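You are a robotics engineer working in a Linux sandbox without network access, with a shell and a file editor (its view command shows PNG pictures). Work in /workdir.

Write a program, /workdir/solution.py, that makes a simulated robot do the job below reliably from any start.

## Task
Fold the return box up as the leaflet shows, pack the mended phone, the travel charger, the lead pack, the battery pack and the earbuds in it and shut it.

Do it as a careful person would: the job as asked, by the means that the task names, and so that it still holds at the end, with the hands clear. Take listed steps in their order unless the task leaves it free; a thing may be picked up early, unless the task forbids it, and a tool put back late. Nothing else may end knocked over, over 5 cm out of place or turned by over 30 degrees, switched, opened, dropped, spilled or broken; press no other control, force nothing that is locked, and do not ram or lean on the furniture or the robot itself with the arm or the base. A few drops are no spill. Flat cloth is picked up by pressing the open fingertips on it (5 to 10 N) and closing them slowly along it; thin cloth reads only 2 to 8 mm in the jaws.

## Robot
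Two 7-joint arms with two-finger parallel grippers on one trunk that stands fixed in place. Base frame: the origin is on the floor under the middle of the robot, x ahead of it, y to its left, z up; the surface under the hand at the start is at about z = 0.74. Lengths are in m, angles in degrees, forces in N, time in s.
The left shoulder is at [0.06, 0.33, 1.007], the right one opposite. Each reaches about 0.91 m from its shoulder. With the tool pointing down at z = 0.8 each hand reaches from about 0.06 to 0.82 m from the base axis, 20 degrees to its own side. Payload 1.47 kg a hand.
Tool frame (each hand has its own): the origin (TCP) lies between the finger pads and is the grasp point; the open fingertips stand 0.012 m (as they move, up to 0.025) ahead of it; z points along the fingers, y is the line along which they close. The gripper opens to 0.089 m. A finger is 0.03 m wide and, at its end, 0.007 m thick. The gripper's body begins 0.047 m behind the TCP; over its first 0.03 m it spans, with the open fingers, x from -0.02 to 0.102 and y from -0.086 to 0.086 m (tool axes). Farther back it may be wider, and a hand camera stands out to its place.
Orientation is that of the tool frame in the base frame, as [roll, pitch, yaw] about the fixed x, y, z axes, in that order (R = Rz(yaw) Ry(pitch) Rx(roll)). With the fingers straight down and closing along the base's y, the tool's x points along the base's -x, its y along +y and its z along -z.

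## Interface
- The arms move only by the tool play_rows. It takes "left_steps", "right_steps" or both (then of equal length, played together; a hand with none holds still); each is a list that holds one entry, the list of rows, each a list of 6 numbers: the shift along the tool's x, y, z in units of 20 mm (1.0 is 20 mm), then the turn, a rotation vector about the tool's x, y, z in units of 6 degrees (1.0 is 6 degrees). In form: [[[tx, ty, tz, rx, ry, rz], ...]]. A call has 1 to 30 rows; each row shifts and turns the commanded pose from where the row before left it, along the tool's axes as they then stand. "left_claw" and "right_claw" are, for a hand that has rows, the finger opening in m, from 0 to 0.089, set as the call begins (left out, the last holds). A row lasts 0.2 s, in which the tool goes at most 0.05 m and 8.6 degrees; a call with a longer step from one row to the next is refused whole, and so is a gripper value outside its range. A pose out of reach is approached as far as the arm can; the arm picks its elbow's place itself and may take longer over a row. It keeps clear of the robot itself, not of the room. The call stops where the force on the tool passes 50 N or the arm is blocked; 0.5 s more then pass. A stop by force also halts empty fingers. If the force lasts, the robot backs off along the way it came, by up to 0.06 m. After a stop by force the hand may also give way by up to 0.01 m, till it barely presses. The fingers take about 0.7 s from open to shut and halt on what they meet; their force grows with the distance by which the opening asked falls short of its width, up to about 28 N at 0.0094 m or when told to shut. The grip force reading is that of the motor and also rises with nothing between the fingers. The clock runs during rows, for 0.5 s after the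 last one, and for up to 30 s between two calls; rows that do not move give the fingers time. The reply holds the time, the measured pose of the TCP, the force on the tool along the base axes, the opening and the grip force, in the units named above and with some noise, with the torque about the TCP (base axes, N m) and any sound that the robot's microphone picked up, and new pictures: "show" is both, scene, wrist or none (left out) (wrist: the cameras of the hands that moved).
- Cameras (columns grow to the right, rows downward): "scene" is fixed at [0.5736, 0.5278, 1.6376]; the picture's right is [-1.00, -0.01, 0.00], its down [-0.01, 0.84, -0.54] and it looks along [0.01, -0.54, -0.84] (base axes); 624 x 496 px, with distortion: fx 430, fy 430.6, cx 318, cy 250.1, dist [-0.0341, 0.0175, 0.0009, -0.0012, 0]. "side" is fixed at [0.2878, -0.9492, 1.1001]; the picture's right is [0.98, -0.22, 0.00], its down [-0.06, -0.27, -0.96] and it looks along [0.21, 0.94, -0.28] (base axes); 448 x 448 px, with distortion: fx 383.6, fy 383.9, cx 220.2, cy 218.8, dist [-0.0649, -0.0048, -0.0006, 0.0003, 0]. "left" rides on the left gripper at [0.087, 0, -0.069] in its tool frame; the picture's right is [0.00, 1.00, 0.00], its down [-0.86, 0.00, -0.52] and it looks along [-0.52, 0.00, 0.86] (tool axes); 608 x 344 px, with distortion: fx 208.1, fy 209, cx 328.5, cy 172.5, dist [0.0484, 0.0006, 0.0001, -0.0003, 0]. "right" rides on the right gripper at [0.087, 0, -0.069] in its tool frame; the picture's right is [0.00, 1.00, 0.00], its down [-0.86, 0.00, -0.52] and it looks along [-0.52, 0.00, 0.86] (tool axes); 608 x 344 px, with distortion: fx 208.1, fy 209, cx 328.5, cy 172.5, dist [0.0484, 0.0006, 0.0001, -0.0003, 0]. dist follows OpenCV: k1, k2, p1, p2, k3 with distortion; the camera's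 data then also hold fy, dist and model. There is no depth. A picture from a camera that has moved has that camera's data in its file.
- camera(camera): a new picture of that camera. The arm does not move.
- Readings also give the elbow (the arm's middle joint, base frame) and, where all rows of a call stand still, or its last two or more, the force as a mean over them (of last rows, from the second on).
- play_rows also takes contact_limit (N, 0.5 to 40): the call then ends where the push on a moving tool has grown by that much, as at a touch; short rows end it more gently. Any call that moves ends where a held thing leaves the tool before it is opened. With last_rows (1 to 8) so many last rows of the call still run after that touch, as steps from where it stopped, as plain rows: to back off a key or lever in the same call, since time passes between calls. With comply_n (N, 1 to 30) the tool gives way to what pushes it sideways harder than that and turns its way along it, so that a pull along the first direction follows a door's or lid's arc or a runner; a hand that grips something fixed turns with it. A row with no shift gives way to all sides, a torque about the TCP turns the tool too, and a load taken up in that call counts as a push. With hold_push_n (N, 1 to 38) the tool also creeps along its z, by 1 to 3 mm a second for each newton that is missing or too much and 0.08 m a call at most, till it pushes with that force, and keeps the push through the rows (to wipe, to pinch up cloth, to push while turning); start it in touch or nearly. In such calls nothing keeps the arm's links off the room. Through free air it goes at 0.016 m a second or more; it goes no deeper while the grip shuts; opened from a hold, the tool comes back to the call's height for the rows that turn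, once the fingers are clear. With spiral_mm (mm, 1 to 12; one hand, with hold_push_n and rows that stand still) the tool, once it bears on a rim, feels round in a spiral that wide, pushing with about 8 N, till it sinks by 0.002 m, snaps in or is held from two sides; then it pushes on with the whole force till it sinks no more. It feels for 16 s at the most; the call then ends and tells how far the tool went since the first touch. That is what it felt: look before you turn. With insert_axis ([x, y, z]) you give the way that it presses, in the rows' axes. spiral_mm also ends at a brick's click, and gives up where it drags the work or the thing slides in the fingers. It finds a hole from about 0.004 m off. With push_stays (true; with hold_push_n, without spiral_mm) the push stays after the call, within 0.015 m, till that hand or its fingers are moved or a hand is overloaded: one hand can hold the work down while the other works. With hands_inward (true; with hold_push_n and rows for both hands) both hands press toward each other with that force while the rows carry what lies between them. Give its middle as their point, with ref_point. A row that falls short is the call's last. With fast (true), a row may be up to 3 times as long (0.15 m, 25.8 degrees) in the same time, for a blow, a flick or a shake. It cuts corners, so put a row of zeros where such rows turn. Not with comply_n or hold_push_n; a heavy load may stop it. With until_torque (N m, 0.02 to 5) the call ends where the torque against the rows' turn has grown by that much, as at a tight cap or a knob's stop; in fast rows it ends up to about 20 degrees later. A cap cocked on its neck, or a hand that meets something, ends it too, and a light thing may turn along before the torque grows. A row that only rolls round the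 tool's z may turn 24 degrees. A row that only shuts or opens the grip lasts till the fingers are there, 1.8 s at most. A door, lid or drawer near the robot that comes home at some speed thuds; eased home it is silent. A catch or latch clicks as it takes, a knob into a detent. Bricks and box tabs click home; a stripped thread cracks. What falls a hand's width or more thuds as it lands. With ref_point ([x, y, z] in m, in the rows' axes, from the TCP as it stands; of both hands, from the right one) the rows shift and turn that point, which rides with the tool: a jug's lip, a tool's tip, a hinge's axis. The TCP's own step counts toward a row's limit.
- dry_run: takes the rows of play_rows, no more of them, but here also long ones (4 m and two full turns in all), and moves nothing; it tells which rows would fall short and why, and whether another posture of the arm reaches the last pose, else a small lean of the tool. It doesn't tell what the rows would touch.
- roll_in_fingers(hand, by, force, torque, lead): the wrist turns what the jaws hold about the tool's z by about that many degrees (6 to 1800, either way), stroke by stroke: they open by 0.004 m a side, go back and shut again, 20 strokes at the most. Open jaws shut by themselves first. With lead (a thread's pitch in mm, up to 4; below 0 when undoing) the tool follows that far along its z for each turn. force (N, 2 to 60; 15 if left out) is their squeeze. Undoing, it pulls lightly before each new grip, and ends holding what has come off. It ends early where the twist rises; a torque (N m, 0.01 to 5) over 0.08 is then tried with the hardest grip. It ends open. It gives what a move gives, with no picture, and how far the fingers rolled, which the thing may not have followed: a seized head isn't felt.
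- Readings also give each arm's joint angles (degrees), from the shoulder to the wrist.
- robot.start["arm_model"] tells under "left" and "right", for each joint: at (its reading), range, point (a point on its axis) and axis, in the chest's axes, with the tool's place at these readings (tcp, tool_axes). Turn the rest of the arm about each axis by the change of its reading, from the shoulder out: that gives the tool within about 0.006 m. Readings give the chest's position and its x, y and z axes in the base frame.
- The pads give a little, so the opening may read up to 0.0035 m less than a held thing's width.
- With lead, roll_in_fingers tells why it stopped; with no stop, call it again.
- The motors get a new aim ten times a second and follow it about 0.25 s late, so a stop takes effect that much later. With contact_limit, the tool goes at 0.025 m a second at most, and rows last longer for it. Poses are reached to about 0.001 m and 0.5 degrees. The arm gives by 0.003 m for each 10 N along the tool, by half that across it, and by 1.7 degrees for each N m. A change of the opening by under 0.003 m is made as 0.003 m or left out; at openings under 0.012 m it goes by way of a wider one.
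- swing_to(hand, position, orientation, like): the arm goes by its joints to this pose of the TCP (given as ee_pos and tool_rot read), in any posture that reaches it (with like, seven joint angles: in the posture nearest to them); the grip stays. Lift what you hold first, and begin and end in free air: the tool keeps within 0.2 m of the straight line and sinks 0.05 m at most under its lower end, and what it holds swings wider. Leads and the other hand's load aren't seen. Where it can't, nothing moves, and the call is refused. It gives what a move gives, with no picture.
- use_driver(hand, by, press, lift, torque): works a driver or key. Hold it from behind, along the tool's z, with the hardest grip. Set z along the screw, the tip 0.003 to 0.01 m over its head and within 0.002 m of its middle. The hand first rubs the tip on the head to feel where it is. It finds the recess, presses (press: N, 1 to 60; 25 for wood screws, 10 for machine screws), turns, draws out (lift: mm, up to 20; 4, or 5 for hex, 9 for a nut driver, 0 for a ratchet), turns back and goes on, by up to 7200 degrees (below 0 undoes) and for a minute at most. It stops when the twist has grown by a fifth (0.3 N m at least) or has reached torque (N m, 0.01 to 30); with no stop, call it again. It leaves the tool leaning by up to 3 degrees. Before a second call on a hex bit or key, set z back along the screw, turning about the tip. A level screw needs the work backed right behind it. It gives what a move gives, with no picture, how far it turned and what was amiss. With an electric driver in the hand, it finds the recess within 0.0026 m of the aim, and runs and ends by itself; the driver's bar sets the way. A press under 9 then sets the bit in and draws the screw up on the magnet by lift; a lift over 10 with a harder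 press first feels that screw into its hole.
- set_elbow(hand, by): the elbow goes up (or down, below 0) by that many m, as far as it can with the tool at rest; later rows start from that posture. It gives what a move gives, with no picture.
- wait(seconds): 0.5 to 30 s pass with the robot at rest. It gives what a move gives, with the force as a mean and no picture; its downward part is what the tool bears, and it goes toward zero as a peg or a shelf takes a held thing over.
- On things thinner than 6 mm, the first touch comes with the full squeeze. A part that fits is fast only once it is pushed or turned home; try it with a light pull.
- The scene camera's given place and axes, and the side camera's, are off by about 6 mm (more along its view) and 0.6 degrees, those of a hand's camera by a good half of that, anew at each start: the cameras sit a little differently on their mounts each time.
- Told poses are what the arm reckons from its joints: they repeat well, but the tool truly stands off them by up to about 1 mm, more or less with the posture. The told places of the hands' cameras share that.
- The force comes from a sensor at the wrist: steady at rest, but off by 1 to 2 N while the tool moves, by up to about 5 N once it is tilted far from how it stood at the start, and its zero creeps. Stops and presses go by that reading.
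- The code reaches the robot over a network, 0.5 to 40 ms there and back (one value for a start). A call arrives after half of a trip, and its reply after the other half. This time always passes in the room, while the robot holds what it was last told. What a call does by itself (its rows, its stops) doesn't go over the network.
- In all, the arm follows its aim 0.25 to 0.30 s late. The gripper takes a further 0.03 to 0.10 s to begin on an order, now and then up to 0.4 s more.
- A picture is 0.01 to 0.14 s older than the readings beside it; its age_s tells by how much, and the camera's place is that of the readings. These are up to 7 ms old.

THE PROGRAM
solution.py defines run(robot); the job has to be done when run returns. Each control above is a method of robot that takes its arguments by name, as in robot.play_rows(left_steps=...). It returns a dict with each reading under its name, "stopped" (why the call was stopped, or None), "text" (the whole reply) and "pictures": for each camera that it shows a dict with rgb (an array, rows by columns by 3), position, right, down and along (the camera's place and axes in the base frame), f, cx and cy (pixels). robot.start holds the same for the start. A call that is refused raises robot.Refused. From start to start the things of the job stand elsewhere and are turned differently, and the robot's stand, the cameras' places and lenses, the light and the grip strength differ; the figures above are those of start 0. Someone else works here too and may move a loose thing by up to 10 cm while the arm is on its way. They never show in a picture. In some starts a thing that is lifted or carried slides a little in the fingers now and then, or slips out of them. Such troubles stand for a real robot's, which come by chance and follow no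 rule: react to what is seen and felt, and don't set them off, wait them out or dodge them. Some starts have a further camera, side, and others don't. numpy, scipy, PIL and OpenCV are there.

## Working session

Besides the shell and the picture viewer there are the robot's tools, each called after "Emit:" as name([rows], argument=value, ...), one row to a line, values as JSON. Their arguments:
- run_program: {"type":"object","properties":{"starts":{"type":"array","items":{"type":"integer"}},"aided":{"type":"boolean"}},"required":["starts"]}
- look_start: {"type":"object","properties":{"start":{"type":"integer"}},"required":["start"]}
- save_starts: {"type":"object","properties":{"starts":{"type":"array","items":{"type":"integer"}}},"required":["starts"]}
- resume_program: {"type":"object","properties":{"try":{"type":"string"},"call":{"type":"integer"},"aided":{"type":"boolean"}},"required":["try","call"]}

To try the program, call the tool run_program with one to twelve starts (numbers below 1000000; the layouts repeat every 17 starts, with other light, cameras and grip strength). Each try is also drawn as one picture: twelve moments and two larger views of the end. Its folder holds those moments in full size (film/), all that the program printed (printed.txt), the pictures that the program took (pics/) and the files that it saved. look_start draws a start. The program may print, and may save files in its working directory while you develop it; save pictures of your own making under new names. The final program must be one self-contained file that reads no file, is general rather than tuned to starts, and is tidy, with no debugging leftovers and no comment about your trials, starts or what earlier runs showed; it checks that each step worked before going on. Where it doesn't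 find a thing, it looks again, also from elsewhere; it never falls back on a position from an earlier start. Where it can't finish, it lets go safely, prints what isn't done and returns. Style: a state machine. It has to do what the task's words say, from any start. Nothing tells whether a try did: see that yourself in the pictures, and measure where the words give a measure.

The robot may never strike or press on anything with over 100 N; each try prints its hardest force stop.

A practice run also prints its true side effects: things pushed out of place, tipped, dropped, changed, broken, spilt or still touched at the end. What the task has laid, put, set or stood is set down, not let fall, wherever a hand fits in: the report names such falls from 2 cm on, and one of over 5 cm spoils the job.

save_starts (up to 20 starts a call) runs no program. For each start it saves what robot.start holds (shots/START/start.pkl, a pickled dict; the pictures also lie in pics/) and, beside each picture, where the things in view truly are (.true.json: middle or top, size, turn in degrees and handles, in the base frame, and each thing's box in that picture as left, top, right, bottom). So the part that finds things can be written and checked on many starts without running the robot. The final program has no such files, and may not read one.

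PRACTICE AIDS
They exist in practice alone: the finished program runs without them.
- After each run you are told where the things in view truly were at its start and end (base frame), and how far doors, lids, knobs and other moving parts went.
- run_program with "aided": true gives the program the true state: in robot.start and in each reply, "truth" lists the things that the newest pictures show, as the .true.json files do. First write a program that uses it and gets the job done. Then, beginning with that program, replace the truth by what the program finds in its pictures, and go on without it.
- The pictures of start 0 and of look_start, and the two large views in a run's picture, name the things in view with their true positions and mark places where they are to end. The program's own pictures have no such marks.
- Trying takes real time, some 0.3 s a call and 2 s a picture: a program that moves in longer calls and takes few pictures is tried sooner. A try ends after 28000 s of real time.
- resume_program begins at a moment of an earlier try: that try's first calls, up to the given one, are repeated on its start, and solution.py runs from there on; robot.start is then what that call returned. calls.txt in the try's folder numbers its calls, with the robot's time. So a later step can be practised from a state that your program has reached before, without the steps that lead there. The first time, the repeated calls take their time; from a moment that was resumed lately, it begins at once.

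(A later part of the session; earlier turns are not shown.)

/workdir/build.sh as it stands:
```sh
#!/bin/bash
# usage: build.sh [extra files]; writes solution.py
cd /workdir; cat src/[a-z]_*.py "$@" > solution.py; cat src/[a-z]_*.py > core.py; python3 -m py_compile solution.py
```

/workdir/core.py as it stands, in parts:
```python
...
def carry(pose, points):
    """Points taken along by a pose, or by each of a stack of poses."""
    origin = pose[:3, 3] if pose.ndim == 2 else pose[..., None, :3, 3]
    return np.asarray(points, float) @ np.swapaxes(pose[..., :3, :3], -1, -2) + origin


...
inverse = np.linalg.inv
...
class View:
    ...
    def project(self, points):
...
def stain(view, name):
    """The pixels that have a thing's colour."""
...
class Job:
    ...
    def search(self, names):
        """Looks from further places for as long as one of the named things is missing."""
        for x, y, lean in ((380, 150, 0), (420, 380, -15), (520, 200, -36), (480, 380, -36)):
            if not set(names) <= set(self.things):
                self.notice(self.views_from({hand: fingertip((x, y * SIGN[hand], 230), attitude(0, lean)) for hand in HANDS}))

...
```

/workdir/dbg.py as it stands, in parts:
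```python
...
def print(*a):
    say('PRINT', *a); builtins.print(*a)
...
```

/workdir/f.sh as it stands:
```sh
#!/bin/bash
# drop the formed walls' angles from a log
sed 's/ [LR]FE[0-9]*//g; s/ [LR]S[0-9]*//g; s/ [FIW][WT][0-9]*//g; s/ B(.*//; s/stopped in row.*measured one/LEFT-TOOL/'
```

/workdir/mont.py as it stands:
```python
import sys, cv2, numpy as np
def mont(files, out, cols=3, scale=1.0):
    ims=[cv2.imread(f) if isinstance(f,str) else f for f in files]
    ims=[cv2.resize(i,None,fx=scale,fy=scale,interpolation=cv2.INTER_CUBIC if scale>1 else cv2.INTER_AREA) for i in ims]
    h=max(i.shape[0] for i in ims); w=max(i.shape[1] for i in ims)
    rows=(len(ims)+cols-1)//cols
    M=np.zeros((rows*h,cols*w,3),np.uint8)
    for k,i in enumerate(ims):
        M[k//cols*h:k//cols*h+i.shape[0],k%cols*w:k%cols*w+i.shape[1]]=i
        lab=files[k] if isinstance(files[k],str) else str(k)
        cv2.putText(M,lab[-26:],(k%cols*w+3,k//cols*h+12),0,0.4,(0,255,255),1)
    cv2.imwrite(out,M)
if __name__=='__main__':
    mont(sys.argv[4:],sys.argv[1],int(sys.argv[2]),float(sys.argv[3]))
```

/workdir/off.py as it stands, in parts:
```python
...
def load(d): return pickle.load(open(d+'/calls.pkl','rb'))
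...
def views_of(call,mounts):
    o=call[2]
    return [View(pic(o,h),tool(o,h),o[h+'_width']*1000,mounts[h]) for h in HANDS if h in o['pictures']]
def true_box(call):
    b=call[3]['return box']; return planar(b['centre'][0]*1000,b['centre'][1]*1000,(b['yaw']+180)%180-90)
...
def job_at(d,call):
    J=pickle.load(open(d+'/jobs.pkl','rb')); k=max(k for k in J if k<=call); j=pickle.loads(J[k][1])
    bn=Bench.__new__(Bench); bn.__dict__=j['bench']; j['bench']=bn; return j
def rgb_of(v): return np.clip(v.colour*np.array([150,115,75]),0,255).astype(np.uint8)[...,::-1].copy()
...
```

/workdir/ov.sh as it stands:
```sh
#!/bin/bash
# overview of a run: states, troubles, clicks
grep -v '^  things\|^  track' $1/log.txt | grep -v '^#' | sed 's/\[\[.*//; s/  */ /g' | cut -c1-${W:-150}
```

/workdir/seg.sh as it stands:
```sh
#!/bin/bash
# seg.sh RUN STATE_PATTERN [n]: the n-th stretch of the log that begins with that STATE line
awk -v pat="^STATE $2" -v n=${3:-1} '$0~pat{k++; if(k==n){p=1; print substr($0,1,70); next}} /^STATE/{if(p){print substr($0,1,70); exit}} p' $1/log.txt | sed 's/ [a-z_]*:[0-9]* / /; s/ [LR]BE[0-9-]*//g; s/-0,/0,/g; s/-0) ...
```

```bash
cd /workdir && ./ov.sh runs/054_start112 | tail -75; cat t18.py t19.py t21.py
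```

```text
 plan mended phone 7 left 44 [394.1 -35. 10.2] [100.2 -0. -0. ] [446.4 111.2 -6.3]
PRINT PACK (packing): the mended phone is not where it was
 locate packing err [ 1.2 0.8 -0.2] {} 
STATE PACK packing call 278 495s [416.3 114.7 -6.2] 
 plan mended phone 7 left 44 [394.1 -43.8 9.3] [99.3 -0. -0. ] [446.1 111.5 -6.2]
PRINT PACK (packing): the mended phone is not where it was
 locate packing err [ 1.5 0.6 -0.2] {} 
STATE PACK packing call 291 514s [416.5 114.4 -6.2] 
 plan mended phone 7 left 44 [394.8 -43.9 8.7] [98.7 -0. -0. ] [446.4 111.2 -6.2]
PRINT PACK (packing): the mended phone is not where it was
 locate packing err [ 1.4 0.7 -0.2] {} 
STATE PACK packing call 304 535s [416.5 114.6 -6.2] 
 plan mended phone 7 left 44 [394.8 -43.5 8.5] [98.5 -0. -0. ] [446.3 111.3 -6.2]
PRINT PACK (packing): the mended phone is not where it was
 locate packing err [ 1.3 0.5 -0.2] {} 
STATE PACK packing call 317 556s [416.4 114.3 -6.2] 
 plan mended phone 7 left 44 [394.5 -44.2 9.1] [99.1 -0. -0. ] [446.2 111.1 -6.2]
PRINT PACK (packing): the mended phone is not where it was
 locate packing err [ 0.9 0.8 -0.3] {} 
STATE PACK packing call 330 577s [415.9 114.7 -6.3] 
 plan mended phone 7 left 44 [399. -48.7 3.4] [93.4 -0. -0. ] [445.8 111.4 -6.3]
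PRINT PACK (packing): the mended phone is not where it was
 locate packing err [ 1.2 0.6 -0.2] {} 
STATE PACK packing call 346 597s [416.3 114.5 -6.2] 
 plan mended phone 9 left 44 [394.4 -44.2 9.5] [99.5 -0. -0. ] [446.1 111.3 -6.2]
PRINT PACK (packing): the mended phone is not where it was
 locate packing err [ 1.2 0.8 -0.2] {} 
STATE PACK packing call 359 618s [416.3 114.6 -6.2] 
 plan mended phone 9 left 44 [394.4 -43.9 9.3] [99.3 -0. -0. ] [446.1 111.4 -6.2]
PRINT PACK (packing): the mended phone is not where it was
 locate packing err [ 1.2 0.8 -0.2] {} 
STATE PACK packing call 372 638s [416.3 114.6 -6.2] 
 plan mended phone 9 left 44 [394.7 -43.6 9.2] [99.2 -0. -0. ] [446.1 111.4 -6.2]
PRINT PACK (packing): the mended phone is not where it was
 locate packing err [ 1.3 0.5 -0.2] {} 
STATE PACK packing call 385 658s [416.3 114.4 -6.2] 
 plan mended phone 9 left 44 [394.5 -44.1 10. ] [100. -0. -0.] [446.2 111.1 -6.2]
PRINT PACK (packing): the mended phone is not where it was
 locate packing err [ 1.9 0.8 -0.4] {} 
STATE PACK packing call 398 677s [417. 114.6 -6.4] 
 plan mended phone 10 left 44 [396.3 -41.6 4.5] [94.5 -0. -0. ] [446.8 111.3 -6.4]
PRINT PACK (packing): the mended phone is not where it was
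 locate packing err [ 1.4 0.6 -0.2] {} 
STATE PACK packing call 414 698s [416.4 114.4 -6.2] 
 plan mended phone 11 left 44 [394.4 -44.3 9.3] [-80.7 -0. -0. ] [446.2 111.2 -6.2]
 placed mended phone [ 31.6 -3.2 -179. ] 3.6 1 tilt 0
 locate packing err [1.3 0.4 0.6] {} 
STATE PACK packing call 430 725s [416.3 115.3 -6.4] 
 plan travel charger 4 left 42 [402.3 -72. 1.8] [91.8 -0. -0. ] [398. 149. -96.4]
 plan travel charger 6 left 42 [363.6 29.5 -6.5] [-96.5 -0. -0. ] [398. 149. 83.6]
PRINT PACK (packing): the travel charger is not where it was
 locate packing err [1.4 0.5 0.4] {} 
STATE PACK packing call 449 755s [416.4 115.4 -6.6] 
 plan travel charger 7 left 42 [721.1 128.3 98.2] [ 8.2 -13.9 -2. ] [398.2 149.2 83.4]
 placed travel charger [-23. 31.4 -90. ] 1.0 0 tilt 0
 locate packing err [1.1 0.7 0.6] {} 
STATE PACK packing call 474 790s [416.1 115.6 -6.4] 
 plan earbuds 7 right 48 [ 522.1 -354.4 168.8] [-101.2 -0. -0. ] [390.9 88.2 83.6]
 placed earbuds [-22.6 -29. 91. ] 1.2 1 tilt 0
 locate packing err [1.1 0.8 0.7] {} 
STATE PACK packing call 491 826s [416.2 115.7 -6.3] 
 plan lead pack 5 right 68 [ 512.7 -463.7 29.5] [119.5 -0. -0. ] [410.4 35.8 173.7]
 placed lead pack [ 3.4 -80.1 180. ] 0.4 0 tilt 0
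 locate packing err [ 0.7 1.1 -0.4] {} 
STATE PACK packing call 509 859s [415.8 116. -6.4] 
 plan battery pack 4 right 58 [ 443. -370.8 55.3] [145.3 -0. -0. ] [426.6 194.3 173.6]
PRINT PACK (packing): the load left the fingers
 locate packing err [ 1. 0.9 -0.5] {} 
STATE PACK packing call 523 883s [416.1 115.8 -6.5] 
 plan battery pack 4 left 58 [ 434.5 -108.4 122.6] [-147.4 -0. -0. ] [427. 194. 173.5]
 placed battery pack [ 1.2 80.7 180. ] 1.9 0 tilt 0
 locate packing err [1.4 0.7 0.5] {} 
STATE SHUT shutting the lid call 539 911s [416.4 115.5 -6.5] 
 locate shutting the lid err [ 0.7 -0.6 -0.4] {} 
STATE DONE [] call 559 952s [416.6 114.3 -6.4] 
from off import *
import sys
d=sys.argv[1]; C=load(d); h=sys.argv[4] if len(sys.argv)>4 else 'left'
for k in range(int(sys.argv[2]),int(sys.argv[3])+1):
    n,a,o,t=C[k]
    if n=='camera': continue
    print(k,n,{x:(np.round(v[0],2).tolist() if x.endswith('steps') and len(v[0])<5 else len(v[0]) if x.endswith('steps') else v) for x,v in a.items()})
    print('   ',o['clock'],o[h+'_ee_pos'],o[h+'_tool_rot'],o[h+'_force'],o[h+'_wrist_torque'],o[h+'_joint angles'],o[h+'_elbow'], o['stopped'])
from off import *
import sys
d=sys.argv[1]; C=load(d); name=sys.argv[2]; ims=[]
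for k in map(int,sys.argv[3:]):
    j=job_at(d,max(k,21)); J=Job.__new__(Job); J.__dict__=j
    for v in views_of(C[k],j['mounts']):
        im=rgb_of(v); im2=im.copy(); im2[stain(v,name)>0]=(255,0,255); ims+=[im,im2]
        print(k,'true',place_of(true_thing(C[k],name)),'edge',j['bench'].edge,[(s.round(),J.level_at(s)) for s in coloured_spots(v,name)],[(place_of(s.pose),round(s.support,2),round(s.share,2)) for s in sightings(v,name,J.level_at,[])])
cv2.imwrite('v/a.png',np.vstack([np.hstack(ims[i:i+2]) for i in range(0,len(ims),2)]))
from off import *
import sys
def J_at(d,k):
    j=job_at(d,k); J=Job.__new__(Job); J.__dict__=j; J.steps=[s for s in STEPS if s.name in j['steps']]; return J
for d,k,names in (('runs/053_start108',227,THINGS),('runs/053_start107',268,THINGS),('runs/053_start110',279,THINGS)):
    J=J_at(d,k); J.folds['back wall']=37
    for n in names:
        t=time.process_time(); tr=J.packing_plan(n); t1=time.process_time()-t
        t=time.process_time(); w=plan_way(n,tr,J.things[n],J.box,J.folds,J.bench); t2=time.process_time()-t
        print(d[-3:],n[:4],f'{tr.cost:.0f} {tr.hand} {t1:.1f}s {t2:.1f}s',len(w),' '.join('(%.0f,%.0f,%.0f|%.0f)'%(*(inverse(J.box)@p@inverse(tr.grip))[:3,3],yaw_of(inverse(J.box)@p@inverse(tr.grip))) for p in w[::3]+w[-1:]))
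J=J_at('runs/053_start107',209); tr=J.parking_plan('mended phone'); print(tr.cost,tr.hand,place_of(tr.goal))
def breakdown(hand,tool,opening,bench,blocks):
    tools = np.array([tool, raised(tool, HOVER_HEIGHT), raised(tool, 120)])
    points = carry(tools[:2], hand_outline(opening, 14)).reshape(-1, 3)
    g=[gap(points, *block).min() for block in blocks]
    return 'strain %.0f room %.0f nearest %.1f (#%d)'%(strain(tools,hand).max(),bench.room(points).min(),min(g),np.argmin(g))
for d,k,n,f in (('runs/053_start107',209,'mended phone','parking_plan'),('runs/053_start107',268,'mended phone','packing_plan'),('runs/053_start110',279,'travel charger','packing_plan'),('runs/053_start110',279,'mended phone','packing_plan')):
    J=J_at(d,k); tr=getattr(J,f)(n); bl=J.blocks_beside(n)+box_blocks(J.box,J.folds)
    print(d[-3:],n,tr.cost,place_of(J.things[n]),breakdown(tr.hand,J.things[n]@tr.grip,tr.width+16,J.bench,bl),'|',place_of(tr.goal),breakdown(tr.hand,tr.goal@tr.grip,tr.width+5,J.bench,bl))
```

```bash
cd /workdir && ./seg.sh runs/054_start110 FRONT_WALL 1 | head -16; python t18.py runs/054_start110 103 109 | cut -c1-260; echo; grep -n "out of reach" runs/054_start113/log.txt | cut -c1-260 | head; grep -n "^STATE PACK" runs/054_start113/log.txt | cut -c1-80 | head -8
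```

```text
STATE FRONT_WALL front wall call 102 191s [369.1 138.7   4.1]   [[12, 
#103 197s L(-176,63,29.4) F(0,0,0) R(21,-51,4.8) F(0,0,0) | RS84 LFE87 RFE86 B(368,139,4)
#104 199s R(22,-50,3.1) F(-1,-3,30) | RS84 LFE87 RFE86 B(369,141,4)
  track front wall err [ 0.9 -0.4  0.4] {} 
#107 200s L(-176,63,18.2) F(0,0,0) left hand out of reach, approached as far as the arm can: row 1 (row 1: the arm would meet the robot's body; short by 0.016 m and 0.0 d
PRINT FRONT_WALL (front wall): the arm was held out of reach
#108 202s L(-177,63,169.7) F(0,0,0) | RS84 RFE86 B(369,141,4)
#109 204s R(16,-54,152.2) F(0,-1,0) | RS84 LFE87 RFE86 B(368,139,4)
#110 205s L(-176,63,170.1) F(0,0,0) R(16,-54,165.3) F(0,0,0) | RS84 LFE87 RFE86 B(368,139,4)
#111 208s L(50,120,189.8) F(0,-1,0) R(51,-120,189.3) F(0,0,0) | LS88 RS84 LFE87 RFE86 B(368,139,4)
#114 210s L(49,120,190.1) F(0,-1,0) R(51,-120,189.3) F(1,0,0) | LS88 RS84 LFE87 RFE86 B(368,139,4)
  locate front wall err [ 2.2 -1.1  0.4] {} 
  things {'trav': '3,3', 'earb': '3,0', 'lead': '2,0', 'batt': '3,0', 'mend': '1,1'}
STATE FRONT_WALL front wall call 114 210s [370.2 138.    4.4]   [[23, 
103 play_rows {'left_claw': 0.0, 'right_claw': 0.0, 'left_steps': 16, 'right_steps': 16}
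    197.0 [0.1891, 0.1892, 0.7938] [180.0, -0.2, 94.4] [0.1, -0.1, 0.0] [0.01, 0.02, 0.0] [74.4, -49.8, -45.1, 181.1, -45.8, 49.2, 169.8] [0.042, 0.5321, 1.224] None
104 play_rows {'hold_push_n': 30, 'push_stays': True, 'insert_axis': [3.966178559701512e-17, 0.24192189559966773, 0.9702957262759965], 'right_steps': 8}
    199.2 [0.189, 0.189, 0.7939] [179.9, -0.2, 94.4] [0.2, -0.2, -0.2] [0.03, 0.04, 0.0] [74.4, -49.8, -45.1, 181.0, -45.8, 49.2, 169.7] [0.042, 0.5319, 1.2251] None
107 play_rows {'contact_limit': 6, 'left_steps': [[0.04, 0.03, 1.35, 0.0, 0.0, -0.06]]}
    200.3 [0.1892, 0.1896, 0.7826] [180.0, -0.2, 94.4] [-0.1, -0.1, 0.1] [0.0, -0.01, 0.0] [76.4, -46.5, -50.0, 181.1, -50.8, 46.0, 172.0] [0.055, 0.524, 1.233] None
108 play_rows {'left_steps': 7}
    202.3 [0.1885, 0.1894, 0.9341] [179.8, -0.2, 94.3] [0.0, 0.0, -0.1] [-0.01, 0.01, -0.01] [72.3, -66.4, -20.1, 165.8, -18.9, 79.9, 161.7] [0.0009, 0.5721, 1.169] None
109 play_rows {'right_steps': 7}
    204.2 [0.1895, 0.1895, 0.9345] [180.0, -0.2, 94.4] [0.1, 0.0, -0.1] [-0.01, 0.03, 0.0] [72.3, -66.3, -20.3, 165.7, -18.9, 79.9, 161.6] [0.0021, 0.5721, 1.1701] None

301:#299 545s transfer:1669 R(9,43,61.7) F(-0,0,-0) w58.1 right hand out of reach, approached as far as the arm can: row 25 (row 25: joint 1 at its end (1 is at the shoulder); short by 0.004 m and 2 | LBE85 LLW90 LS89 BW37 LFE90 FW89 WT90 IW89 B(374,82,-1)
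302:#300 546s transfer:1674 R(9,43,62.1) F(-0,0,-1) w58.1 right hand out of reach, approached as far as the arm can: row 1 (row 1: joint 1 at its end (1 is at the shoulder); short by 0.012 m and 6.0 | LBE85 LLW90 LS89 BW37 LFE90 FW89 WT90 IW89 B(374,82,-1)
303:PRINT PACK (packing): the arm was held up: out of reach
306:#303 550s recover:1247 R(12,42,153.2) F(-0,0,-0) w65.9 right hand out of reach, approached as far as the arm can: row 5 (row 5: joint 1 at its end (1 is at the shoulder); short by 0.022 m and 0.0 | LBE85 LLW90 LS89 BW37 LFE90 FW89 WT90 IW89 B(374,82,-1)
220:STATE PACK packing call 226 409s [374.2  81.5  -0.6]   [[24, -29, -1, 153, -
238:STATE PACK packing call 242 434s [374.4  81.3  -0.7]   [[20, -30, 2, 153, -1
257:STATE PACK packing call 259 471s [374.4  81.3  -0.7]   [[14, -30, 9, 153, -4
275:STATE PACK packing call 275 500s [374.4  81.4  -0.6]   [[12, -30, 11, 153, -
293:STATE PACK packing call 291 526s [374.5  81.4  -0.6]   [[12, -30, 11, 154, -
312:STATE PACK packing call 308 556s [374.4  81.3  -0.5]   [[11, -30, 12, 153, -
337:STATE PACK packing call 328 586s [374.5  81.3  -0.6]   [[7, -31, 16, 154, 1,
353:STATE PACK packing call 341 604s [374.6  81.3  -0.7]   [[7, -30, 16, 153, 1,
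```

```bash
cd /workdir && python - <<'E'
from off import *
C=load('runs/054_start110')
print(C[0][2]['arm_model']['left'])
for k in range(103,110):
    if 'out of reach' in C[k][2]['text']: print(k, C[k][2]['text'][:1500])
E
```

```text
{'at': [82.69, -40.67, -48.41, 125.5, -29.28, 84.92, -135.0], 'range': [[-175.0, 175.0], [-116.0, 118.0], [-175.0, 175.0], [-3.0, 181.0], [-175.0, 175.0], [-95.0, 178.0], [-175.0, 175.0]], 'point': [[0.06, 0.33, 0.0], [0.06, 0.33, 0.0], [0.0357, 0.5194, 0.2222], [0.078, 0.4982, 0.245], [0.3502, 0.2795, 0.282], [0.3502, 0.2795, 0.282], [0.404, 0.2257, 0.1851]], 'axis': [[0.0, 0.0, -1.0], [0.9919, 0.1272, 0.0], [0.0829, -0.6464, -0.7585], [0.5863, 0.6471, -0.4874], [-0.7042, 0.7045, 0.0883], [0.7073, 0.707, -0.0003], [0.0, 0.0005, 1.0]], 'slides': [False, False, False, False, False, False, False], 'tcp': [0.404, 0.2256, 0.0353], 'tool_axes': [[-1.0, 0.0003, 0.0], [0.0003, 1.0, -0.0005], [0.0, -0.0005, -1.0]]}
107 clock: 200.3
left_ee_pos: [0.1892, 0.1896, 0.7826]
left_tool_rot: [180.0, -0.2, 94.4]
left_force: [-0.1, -0.1, 0.1]
left_wrist_torque: [0.0, -0.01, 0.0]
left_width: 0.0
left_grasp_force: 19.2
left_joint angles: [76.4, -46.5, -50.0, 181.1, -50.8, 46.0, 172.0]
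left_elbow: [0.055, 0.524, 1.233]
left hand out of reach, approached as far as the arm can: row 1 (row 1: the arm would meet the robot's body; short by 0.016 m and 0.0 degrees)
right_ee_pos: [0.3946, 0.0843, 0.7666]
right_tool_rot: [-165.2, -1.0, 4.3]
right_force: [-0.5, -2.5, 29.8]
right_still pressing with: 30
right_wrist_torque: [0.04, 0.33, 0.04]
right_width: 0.0
right_grasp_force: 18.0
right_joint angles: [13.6, 30.6, 34.1, 124.2, -16.2, 20.3, 52.6]
right_elbow: [0.234, -0.2582, 1.237]
left joints allow a turn about the tool's z of: [360.0, 0.0]
chest position: [-0.0005, -0.0001, 1.0069]
chest axes: [[1.0, 0.0, 0.0004], [0.0, 1.0, 0.0001], [-0.0004, -0.0001, 1.0]]
```

```bash
cd /workdir && python t18.py runs/054_start113 291 303 right | cut -c1-240; sed -n 293,296p runs/054_start113/log.txt | cut -c1-200; grep -h "out of reach" runs/05[0-4]*/log.txt | grep -v "^PRINT" | sed 's/.*\(row [0-9]*: [^;]*\);.*/\1/; s/row [0-9]*: //' | sort | uniq -c
```

```text
292 play_rows {'left_steps': [[0.0, 0.0, 0.0, -0.0, -0.0, -0.0]], 'right_steps': [[0.0, 0.0, -0.0, 0.0, 0.0, -0.0]]}
    528.7 [0.4147, -0.0393, 0.9533] [179.9, -19.9, -0.9] [-0.1, -0.2, -0.4] [0.02, -0.02, 0.03] [114.7, -24.4, -64.3, 132.3, -47.5, 55.1, 78.0] [0.1449, -0.4018, 1.2829] None
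293 play_rows {'left_steps': 6}
    530.5 [0.4148, -0.0394, 0.9533] [179.9, -19.9, -0.9] [0.3, -0.1, -0.4] [0.0, 0.04, 0.02] [114.7, -24.4, -64.3, 132.4, -47.5, 55.1, 78.0] [0.1449, -0.4018, 1.2829] None
294 play_rows {'right_claw': 0.074, 'right_steps': 19}
    534.9 [0.4587, -0.2618, 0.8259] [-179.9, 0.0, -107.9] [0.0, -0.1, -0.3] [0.02, 0.01, -0.01] [104.4, -18.4, -95.3, 140.2, -28.4, 41.6, 138.7] [0.1351, -0.4111, 1.2831] None
296 play_rows {'right_steps': [[-0.02, 0.01, 0.83, -0.02, -0.0, -0.04], [0.0, 0.0, 0.9, 0.0, 0.0, 0.0]]}
    535.9 [0.4587, -0.2602, 0.7914] [179.9, 0.0, -107.3] [-0.1, 0.4, -0.1] [-0.06, -0.01, 0.0] [117.9, -21.4, -110.2, 140.4, -34.4, 37.2, 142.3] [0.161, -0.4158, 1.273] None
297 play_rows {'contact_limit': 6, 'right_steps': [[0.0, 0.0, 1.25, 0.0, 0.0, 0.0]]}
    537.5 [0.4583, -0.2603, 0.7661] [179.9, 0.0, -107.4] [-0.1, 0.2, -0.3] [-0.04, -0.01, 0.0] [124.8, -24.8, -118.4, 140.2, -40.6, 34.4, 146.6] [0.181, -0.423, 1.263] None
298 play_rows {'right_claw': 0.0, 'right_steps': 5}
    539.2 [0.4582, -0.2603, 0.7662] [179.9, 0.0, -107.4] [0.0, 0.2, -0.1] [-0.03, 0.0, 0.0] [124.8, -24.8, -118.4, 140.2, -40.5, 34.5, 146.6] [0.181, -0.423, 1.263] None
299 play_rows {'right_steps': 29}
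    544.9 [0.3841, 0.1242, 0.823] [-179.9, -0.1, 72.1] [-0.1, 0.1, -0.5] [-0.03, 0.0, -0.01] [175.4, -76.2, -91.5, 100.6, -76.7, 85.9, 23.2] [0.348, -0.301, 1.075] None
300 play_rows {'right_steps': 28}
    545.7 [0.3843, 0.124, 0.8234] [-179.9, -0.2, 72.1] [-0.1, 0.2, -0.6] [-0.03, -0.01, -0.01] [175.3, -76.1, -91.5, 100.7, -76.6, 85.8, 23.3] [0.3479, -0.301, 1.076] None
301 play_rows {'left_steps': [[0.0, 0.0, -0.0, -0.0, 0.0, -0.0]]}
    546.4 [0.3843, 0.124, 0.8234] [-179.9, -0.2, 72.1] [-0.2, 0.4, -0.5] [-0.06, -0.02, -0.01] [175.3, -76.1, -91.5, 100.7, -76.6, 85.8, 23.3] [0.3479, -0.301, 1.076] None
302 play_rows {'right_claw': 0.06609999999999999, 'right_steps': [[0.0, 0.0, 0.0, 0.0, 0.0, -0.0], [0.0, 0.0, 0.0, 0.0, 0.0, 0.0], [0.0, 0.0, 0.0, 0.0, 0.0, 0.0], [0.0, 0.0, 0.0, 0.0, 0.0, 0.0]]}
    548.0 [0.3843, 0.124, 0.8234] [-179.9, -0.2, 72.6] [-0.1, 0.4, -0.3] [-0.06, 0.0, -0.01] [175.3, -76.2, -91.5, 100.7, -76.6, 85.8, 22.8] [0.3479, -0.301, 1.076] None
303 play_rows {'right_steps': 5}
    549.5 [0.3864, 0.1232, 0.9128] [-180.0, -0.3, 72.1] [-0.1, 0.3, -0.5] [-0.05, 0.0, 0.01] [175.4, -59.2, -92.8, 96.6, -59.7, 84.0, 17.5] [0.3161, -0.2979, 1.155] None
STATE PACK packing call 291 526s [374.5  81.4  -0.6]   [[12, -30, 11, 154, -3, 38, 24], [115, -24, -64, 132, -48, 55, 78]]
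  plan battery pack 4 right 58 [ 458.8 -261.4  162.1] [-107.9   -0.    -0. ] [377.3 160.4  -0.6]
#292 529s approach:1639 L(49,121,190.2) F(-0,-0,0) R(50,-120,190.4) F(-0,-0,-0) | LBE85 LLW90 LS89 RS89 RFE90 LF56 LFE90 RBE85 RLW93 B(374,82,-1)
#293 530s approach:1640 L(22,349,220.0) F(-0,0,0) | BW37 RS89 RFE90 LF56 RBE85 RLW93 WT90 B(374,82,-1)
      3 joint 1 at its end (1 is at the shoulder)
      6 the arm would meet the robot's body
```

```bash
cd /workdir && ./seg.sh runs/054_start112 PACK 3 | ./f.sh | head -20; python - <<'E'
from off import *
C=load('runs/054_start112')
print([ (k,list(C[k][2]['pictures'])) for k in range(278,292) if C[k][0]=='camera'])
E
```

```text
STATE PACK packing call 278 495s [416.3 114.7  -6.2]   [[33, -21, -18,
  plan mended phone 7 left 44 [394.1 -43.8   9.3] [99.3 -0.  -0. ] [446.1 111.5  -6.2]
#279 498s L(51,120,190.0) F(0,0,0) R(48,-120,189.3) F(0,0,0) | RLW94 LLW90 LF52
#280 501s R(42,-543,218.6) F(0,0,0) | LLW90 LF52
#281 505s L(-5,-159,64.5) F(0,0,0) w60.5 | BW36 RLW94
#283 506s L(-5,-160,123.6) F(0,0,0) w60.5 | BW36 RLW94
PRINT PACK (packing): the mended phone is not where it was
#285 508s L(-5,-160,125.4) F(0,0,0) w68.4 | BW36 RLW94
#286 509s L(-5,-160,175.3) F(-1,0,0) w68.4 | BW36 RLW94
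#287 510s R(42,-543,218.5) F(0,0,0) | BW36 RLW94
#288 511s L(-5,-160,175.4) F(0,0,0) w68.4 R(42,-543,218.5) F(0,0,0) | BW36 RLW94
#289 514s L(50,121,190.4) F(0,0,0) R(50,-120,190.3) F(0,0,0) | RLW94 LLW90 LF52
  locate packing err [ 1.5  0.6 -0.2] {} 
  things {'trav': '288,11', 'earb': '2,1', 'lead': '2,1', 'batt': '2,1', 'mend': '9,10'}
STATE PACK packing call 291 514s [416.5 114.4  -6.2]   [[32, -22, -17,
[(278, ['right']), (282, ['left']), (284, ['left']), (290, ['left']), (291, ['right'])]
```

```bash
cd /workdir && python t19.py runs/054_start112 'mended phone' 282 284 291 | cut -c1-400; python - <<'E'
from off import *
C=load('runs/054_start112')
print(C[291][3]['mended phone']); print(C[291][3]['travel charger'])
E
```

```text
282 true [403. -47. 179.] edge 324.0 [(array([410., -37.,  11.]), 0)] []
284 true [403. -47. 179.] edge 324.0 [(array([407., -39.,  11.]), 0)] []
291 true [403. -47. 179.] edge 324.0 [(array([595., 343.,  11.]), 0), (array([403., -68.,  11.]), 0), (array([400., 437.,  11.]), None)] [(array([394.8, -43.9,   8.7]), np.float64(0.86), np.float64(0.56))]
{'name': 'mended phone', 'centre': [0.403, -0.047, 0.771], 'size': [0.044, 0.098, 0.016], 'yaw': 179.0, 'tilt': 30, 'foot_top_z': [0.74, 0.803]}
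{'name': 'travel charger', 'centre': [0.721, 0.127, 0.751], 'size': [0.042, 0.036, 0.023], 'yaw': -79.0, 'tilt': 0, 'foot_top_z': [0.74, 0.763]}
```

View /workdir/v/a.png

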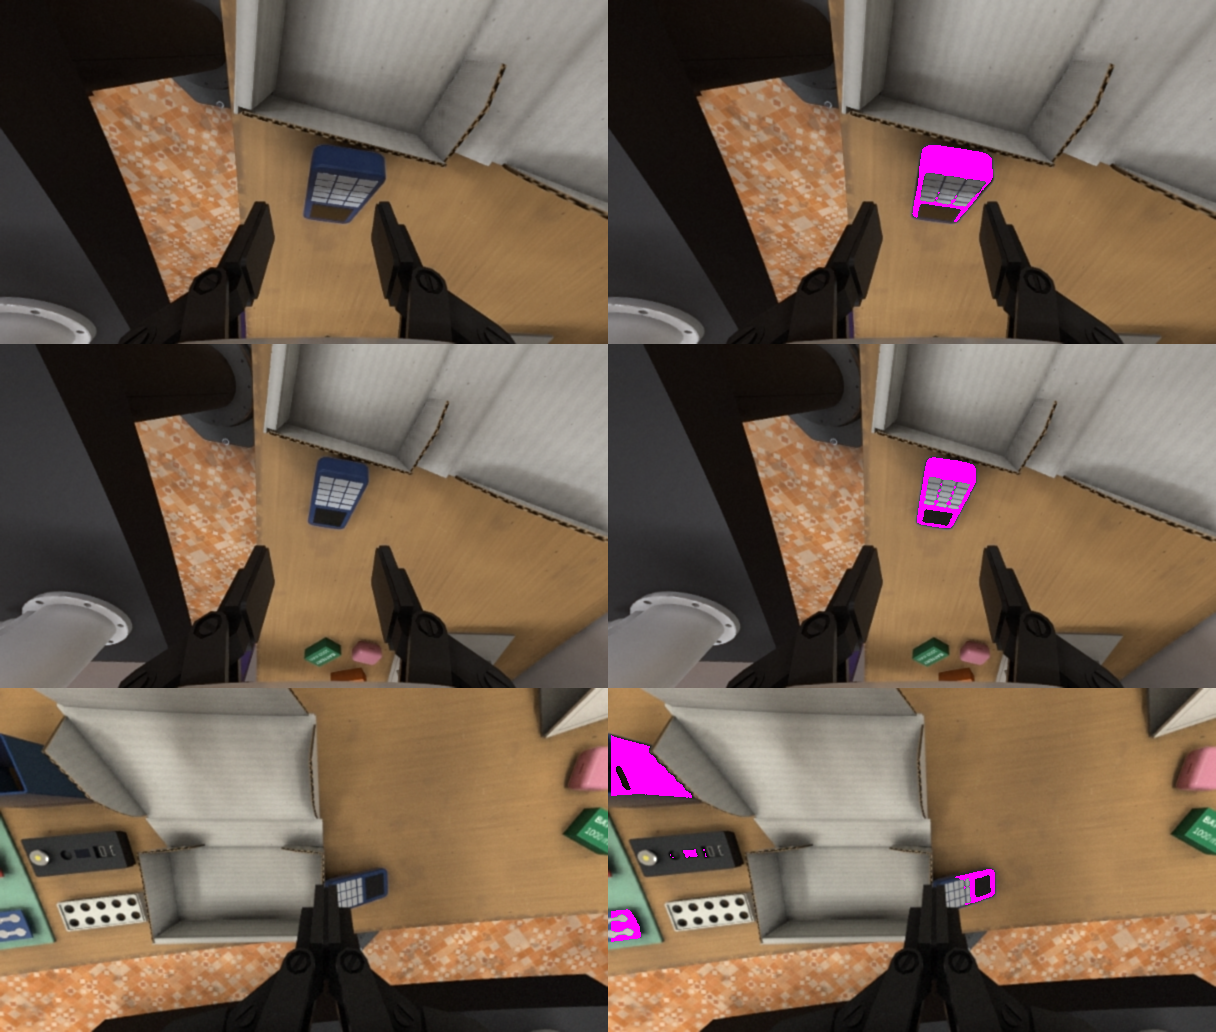

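```bash
cd /workdir && cat > t23.py <<'E'
from off import *
import sys,re
ims=[]
cols={'mended phone':(255,0,0),'travel charger':(0,255,255),'earbuds':(255,0,255),'lead pack':(0,0,255),'battery pack':(0,255,0)}
for d in sys.argv[1:]:
    C=load(d); J=pickle.load(open(d+'/jobs.pkl','rb'))
    ks=[k for k in J if J[k][0] in('SHUT','PACK')]; k=max(ks); j=job_at(d,k)
    row=[]
    for kk in (k-1,k):
        for v in views_of(C[kk],j['mounts']):
            im=rgb_of(v); im2=im.copy()
            for n,c in cols.items(): im2[stain(v,n)>0]=c
            c=v.project(j['box'][:3,3]).round().astype(int); x0=np.clip(c[0]-100,0,408); y0=np.clip(c[1]-65,0,214)
            row+=[cv2.resize(a[y0:y0+130,x0:x0+200],None,fx=2,fy=2,interpolation=cv2.INTER_NEAREST) for a in (im,im2)]
    if len(row)==4: ims.append(np.hstack(row))
cv2.imwrite('v/a.png',np.vstack(ims))
E
python t23.py runs/054_start107 runs/054_start108 runs/054_start111 runs/054_start112 runs/054_start113
python - <<'E'
from off import *
import re
for d in sorted(glob.glob('runs/0[45]*_start*')):
    try: L=open(d+'/log.txt').read().split('\n')
    except: continue
    ks=[i for i,l in enumerate(L) if 'left the fingers' in l and l.startswith('PRINT')]
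    if not ks: continue
    C=load(d)
    for i in ks:
        name=[re.match(r'  plan (.*?) \d',l).group(1) for l in L[:i] if l.startswith('  plan')][-1]
        st=next((l for l in L[i:] if l.startswith('STATE')),None)
        if not st: continue
        k=int(re.search(r'call (\d+)',st).group(1))
        if k>=len(C): continue
        src=[l for l in L[:i] if l.startswith('  plan')][-1]
        x,y=map(float,re.search(r'\[\s*(\S+)\s+(\S+)',src).groups())
        B=true_box(C[k]); t=C[k][3][name]
        print(d[5:],L[i][6:10],name[:6],'from',carry(inverse(B),(x,y,0))[:2].round(),'to',carry(inverse(B),np.array(t['centre'])*1000-(0,0,740)).round(),'tilt',t['tilt'])
E
```

```text
041_start105 PARK mended from [-517.  -35.] to [ -4. 281.   8.] tilt 0
046_start105 PARK mended from [-517.  -35.] to [ -7. 272.   8.] tilt 0
053_start110 PARK mended from [-476.  -51.] to [210. 156.  10.] tilt 3
053_start110 PACK mended from [-470.  -59.] to [206. 346.   8.] tilt 0
054_start110 PARK mended from [238. 156.] to [244. 158.   8.] tilt 0
054_start112 PACK mended from [  23. -371.] to [   5. -161.   31.] tilt 30
054_start112 PACK batter from [  79. -480.] to [  42. -221.    8.] tilt 0
```

View /workdir/v/a.png

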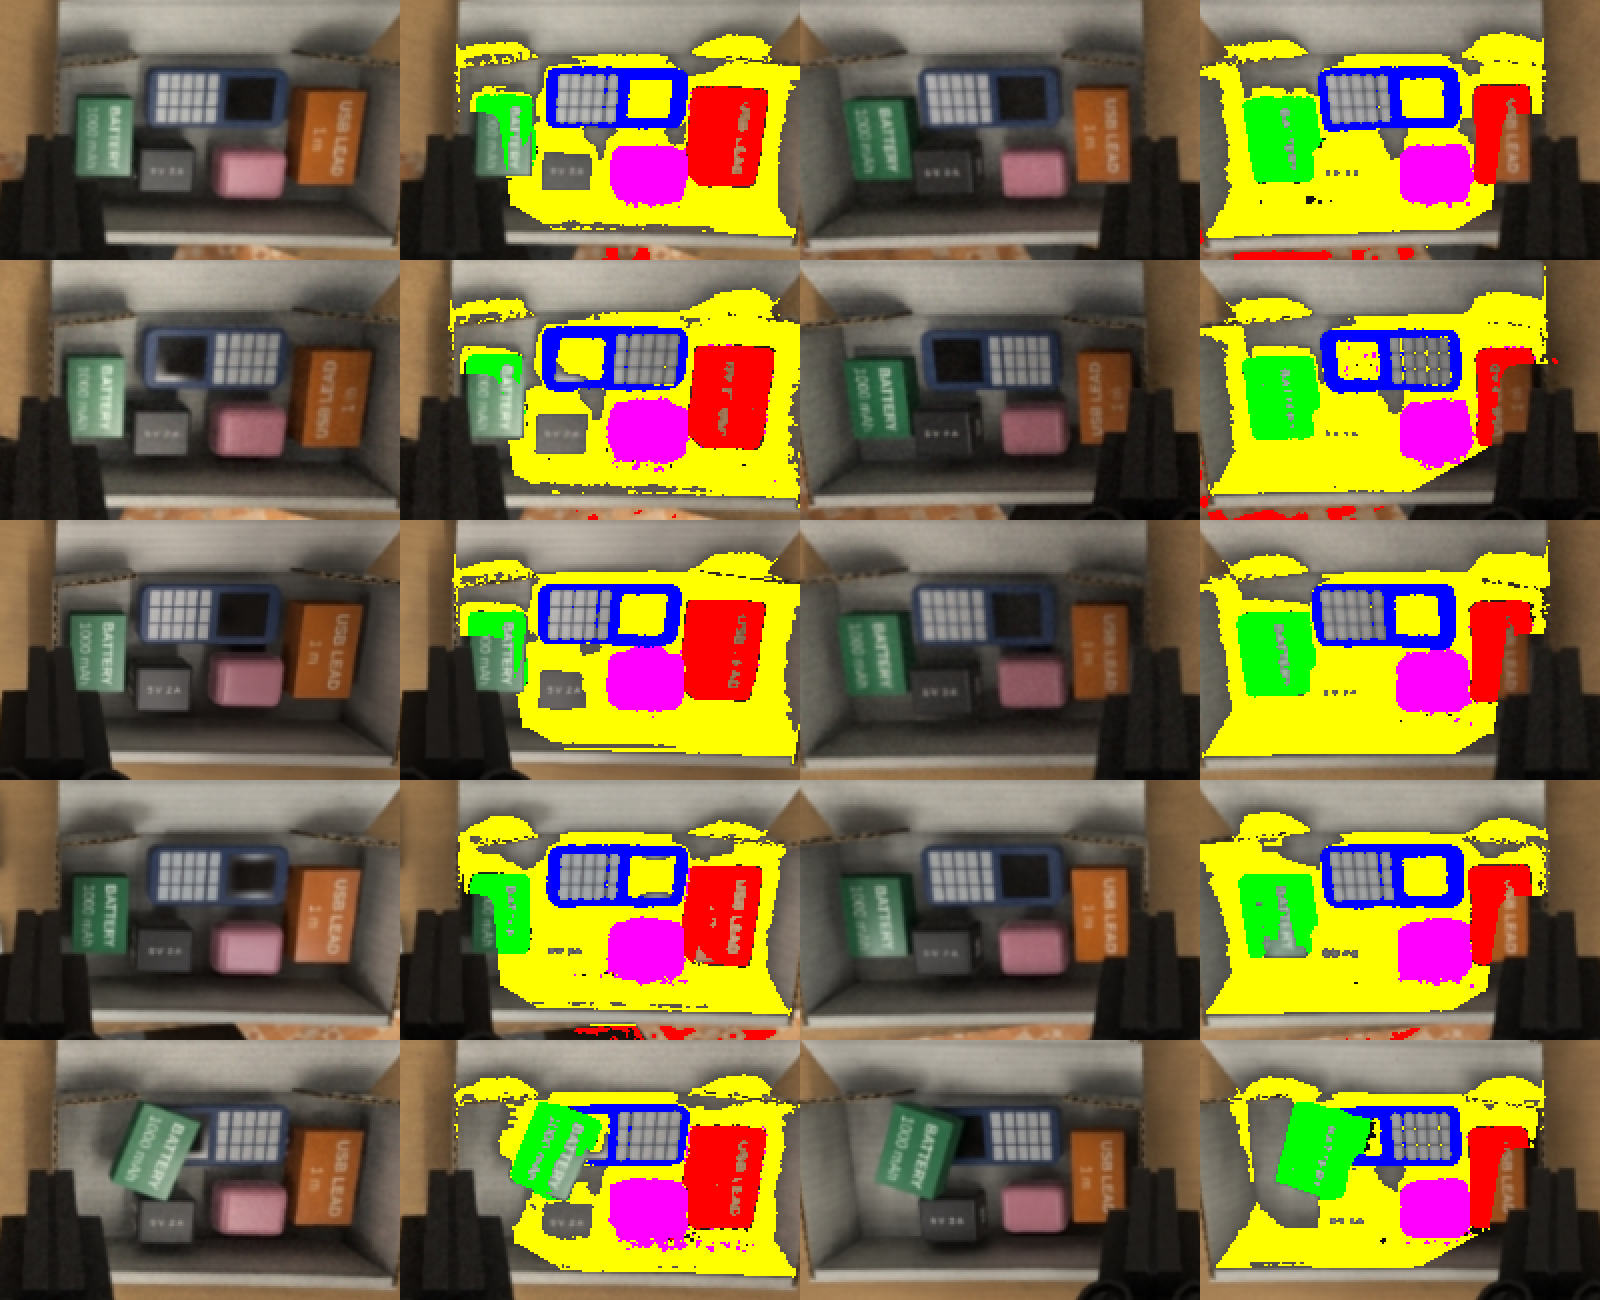

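```bash
cd /workdir && python - <<'E'
import glob,re,numpy as np
np.set_printoptions(precision=1,suppress=True,linewidth=200)
J=[];P=[]
for d in sorted(glob.glob('runs/05[0-4]_start*')):
    try: L=open(d+'/log.txt').read().split('\n')
    except: continue
    for l in L:
        if l.startswith('STATE') and '[[' in l: J+=eval(l[l.index('[['):])
        m=re.match(r'  placed (.*?) \[.*\] (\S+) (\S+) tilt (\d+)',l)
        if m and float(m.group(2))<25: P.append((float(m.group(2)),float(m.group(3)),m.group(1),d[-3:]))
J=np.array(J); print(len(J)); print(np.percentile(J,[1,5,25,50,75,95,99],axis=0))
print([(t,np.mean(abs(J[:,2])>t).round(2)) for t in (30,40,50,60)])
print(len(P),sorted(P)[-8:])
E
grep -h "true\|slid\|slip" runs/054_start112/printed.txt | head; ls runs/054_start112; cat res.py; cat exp/s1.py | head -30
```

```text
660
[[-20.4 -37.  -51.   94.  -48.8  33.   -0.4]
 [-10.  -30.  -34.  116.  -30.   34.   11. ]
 [  0.  -19.    2.  124.  -22.   36.   23. ]
 [  9.  -10.   19.5 135.  -14.   39.   39. ]
 [ 26.    1.   29.  144.   -7.   42.   54. ]
 [ 77.    8.   41.  153.    2.   48.   70. ]
 [ 88.2  26.   51.8 156.8   9.4  54.4  76. ]]
[(30, np.float64(0.28)), (40, np.float64(0.09)), (50, np.float64(0.03)), (60, np.float64(0.0))]
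37 [(4.3, 0.0, 'lead pack', '111'), (5.1, 1.0, 'earbuds', '111'), (5.2, 0.0, 'lead pack', '109'), (5.3, 0.0, 'travel charger', '109'), (5.4, 1.0, 'battery pack', '109'), (5.9, 0.0, 'earbuds', '111'), (6.2, 1.0, 'mended phone', '109'), (6.8, 0.0, 'earbuds', '109')]
calls.pkl
calls.txt
film
film.png
jobs.pkl
log.txt
pics
printed.txt
solution.py
"""usage: res.py RUNDIR CALL [extra.py]: builds a solution.py that goes on from the LOOK that ended at that call"""
import sys, pickle, zlib, base64, subprocess
d,call=sys.argv[1],int(sys.argv[2])
st,blob=pickle.load(open(d+'/jobs.pkl','rb'))[call]
open('/tmp/resume.py','w').write(f'''
import zlib, base64
BASE = {call}
def survey(self):
    d = pickle.loads(zlib.decompress(base64.b64decode({base64.b64encode(zlib.compress(blob))!r})))
    b = Bench.__new__(Bench); b.__dict__ = d.pop('bench'); names = d.pop('steps')
    self.__dict__.update(d); self.bench = b; self.steps = [t for t in STEPS if t.name in names]
    if self.unchecked: self.tries[self.step.name] -= 1
    self.unchecked = False
    return State.LOOK
Job.survey = survey
''')
subprocess.run(['./build.sh','dbg.py','/tmp/resume.py']+sys.argv[3:])
def _run(robot):
    Job.go_on = _go; Job(robot).go_on()
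def _go(self):
    j = self
    j.arms.wait(0.5); j.box = REC.box()
    for u, height, opening, lean in ((-31, 58, 55, 0), (-22, 60, 52, 20), (-17, 48, 53, 20), (-13, 38, 55, 15), (-12, 27, 54, 8),
                                     (-17, 16, 48, 3), (-25, 7, 40, 0), (-34, 5, 30, 0), (-42, 6, 22, 0), (-48, 8, 16, 0), (-52, 10, 12, 0)):
        j.follow('left', astride(u, height, opening, lean), jaws=opening, pause=2)
        say('   grip', j.arms.reading['left_grasp_force'])
    j.follow('left', astride(-58.5, 12), jaws=0, pause=4)
    say('   grip', j.arms.reading['left_grasp_force'])
    j.click_tabs()
```

```bash
cd /workdir && for r in runs/053_start109 runs/054_start111 runs/054_start107; do grep "^  placed\|^  plan\|locate packing" $r/log.txt | sed 's/  */ /g' | cut -c1-120 | tail -16; echo; done; grep -h "^STATE PACK" runs/054_start113/log.txt | head -5 | sed 's/.*\[\[/[[/'
```

```text
 placed travel charger [-17.5 258.5 -88. ] 227.1 2 tilt 0
 plan mended phone 7 left 44 [88.8 -0. -0. ] [469.2 85.7 5.3]
 placed mended phone [36.2 0.2 -1. ] 6.2 1 tilt 0
 locate packing err [ 5.4 0.5 -0.5] {} 
 plan travel charger 3 left 42 [ 8.2 -0. -0. ] [414.4 112.4 95.5]
 placed travel charger [-16.8 31.9 -90. ] 5.3 0 tilt 0
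 locate packing err [ 5.4 0.3 -0.5] {} 
 plan earbuds 12 right 48 [89.3 -0. -0. ] [420.3 50.9 95.5]
 placed earbuds [-15.2 -29.6 90. ] 6.8 0 tilt 0
 locate packing err [ 5.7 0.4 -0.5] {} 
 plan lead pack 4 right 68 [108.7 -0. -0. ] [ 450.3 3.7 -174.5]
 placed lead pack [ 7.9 -78.3 -180. ] 5.2 0 tilt 0
 locate packing err [ 5.4 0.6 -0.6] {} 
 plan battery pack 5 right 58 [-109.8 -0. -0. ] [433.8 162. 5.4]
 placed battery pack [ 7.4 79.7 -1. ] 5.4 1 tilt 0
 locate packing err [ 5.4 0.4 -0.5] {} 

 placed travel charger [ 88.6 274.1 178. ] 266.6 88 tilt 0
 plan mended phone 7 left 44 [422.6 291.4 18.6] [-71.4 -0. -0. ] [448. 44.7 8.3]
 placed mended phone [ 32.7 2.5 180. ] 3.6 0 tilt 0
 locate packing err [2.3 1.1 0.3] {} 
 plan travel charger 4 left 42 [502.3 321.1 0.2] [-89.8 -0. -0. ] [391.9 68.4 98.3]
 placed travel charger [-20.7 32.2 -90. ] 1.5 0 tilt 0
 locate packing err [2.3 1. 0.3] {} 
 plan earbuds 5 right 48 [ 479.7 -286.9 112.7] [22.7 -0. -0. ] [400.7 7.4 -81.7]
 placed earbuds [-16.2 -29. -90. ] 5.9 0 tilt 0
 locate packing err [2.3 0.9 0.3] {} 
 plan lead pack 4 right 68 [ 341.3 -340.6 66.5] [-23.5 -0. -0. ] [432.6 -38.5 8.3]
 placed lead pack [ 7.1 -78.8 180. ] 4.3 0 tilt 0
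 locate packing err [2.4 0.9 0.3] {} 
 plan battery pack 4 right 58 [ 360.1 -235. 157.3] [-112.7 -0. -0. ] [408.9 118.7 8.3]
 placed battery pack [ 4.2 80.2 180. ] 2.5 0 tilt 0
 locate packing err [2.2 0.6 0.3] {} 

 placed mended phone [ -13.1 -200.4 -173. ] 205.0 7 tilt 0
 plan mended phone 8 left 44 [ 497.7 -161.1 2.6] [92.6 -0. -0. ] [515.4 189.3 19.9]
 placed mended phone [ 30. -2.4 -180. ] 2.4 0 tilt 0
 locate packing err [-1. -0.8 -0.1] {} 
 plan travel charger 19 left 42 [812.4 240.1 28.4] [-61.6 -13.3 24.6] [455.9 201.1 -70.1]
 placed travel charger [-21.3 32.2 -90. ] 1.0 0 tilt 0
 locate packing err [-0.8 -0.5 -0.1] {} 
 plan earbuds 6 right 48 [ 613.2 -279.8 107.9] [17.9 -0. -0. ] [476.9 143.6 -70.1]
 placed earbuds [-24.9 -30.3 90. ] 2.9 0 tilt 0
 locate packing err [-0.8 -0.5 -0.1] {} 
 plan lead pack 5 right 68 [ 480.2 -382.8 73.9] [-16.1 -0. -0. ] [517.4 105. 19.9]
 placed lead pack [ 3.1 -82. -180. ] 2.0 0 tilt 0
 locate packing err [-0.6 -0.4 -0.1] {} 
 plan battery pack 9 right 58 [ 516.2 -275.9 12.3] [102.3 -3. 13.7] [ 462.6 254.5 -160.1]
 placed battery pack [ 1.5 77.1 -180. ] 1.9 0 tilt 0
 locate packing err [-0.6 -0.5 -0.1] {} 

[[24, -29, -1, 153, -12, 39, 31], [50, -10, -5, 135, -22, 43, 60]]
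[[20, -30, 2, 153, -10, 38, 29], [50, -10, -5, 135, -22, 43, 60]]
[[14, -30, 9, 153, -4, 38, 24], [47, -10, -3, 135, -22, 42, 60]]
[[12, -30, 11, 153, -4, 38, 24], [81, -12, -35, 134, -30, 46, 66]]
[[12, -30, 11, 154, -3, 38, 24], [115, -24, -64, 132, -48, 55, 78]]
```

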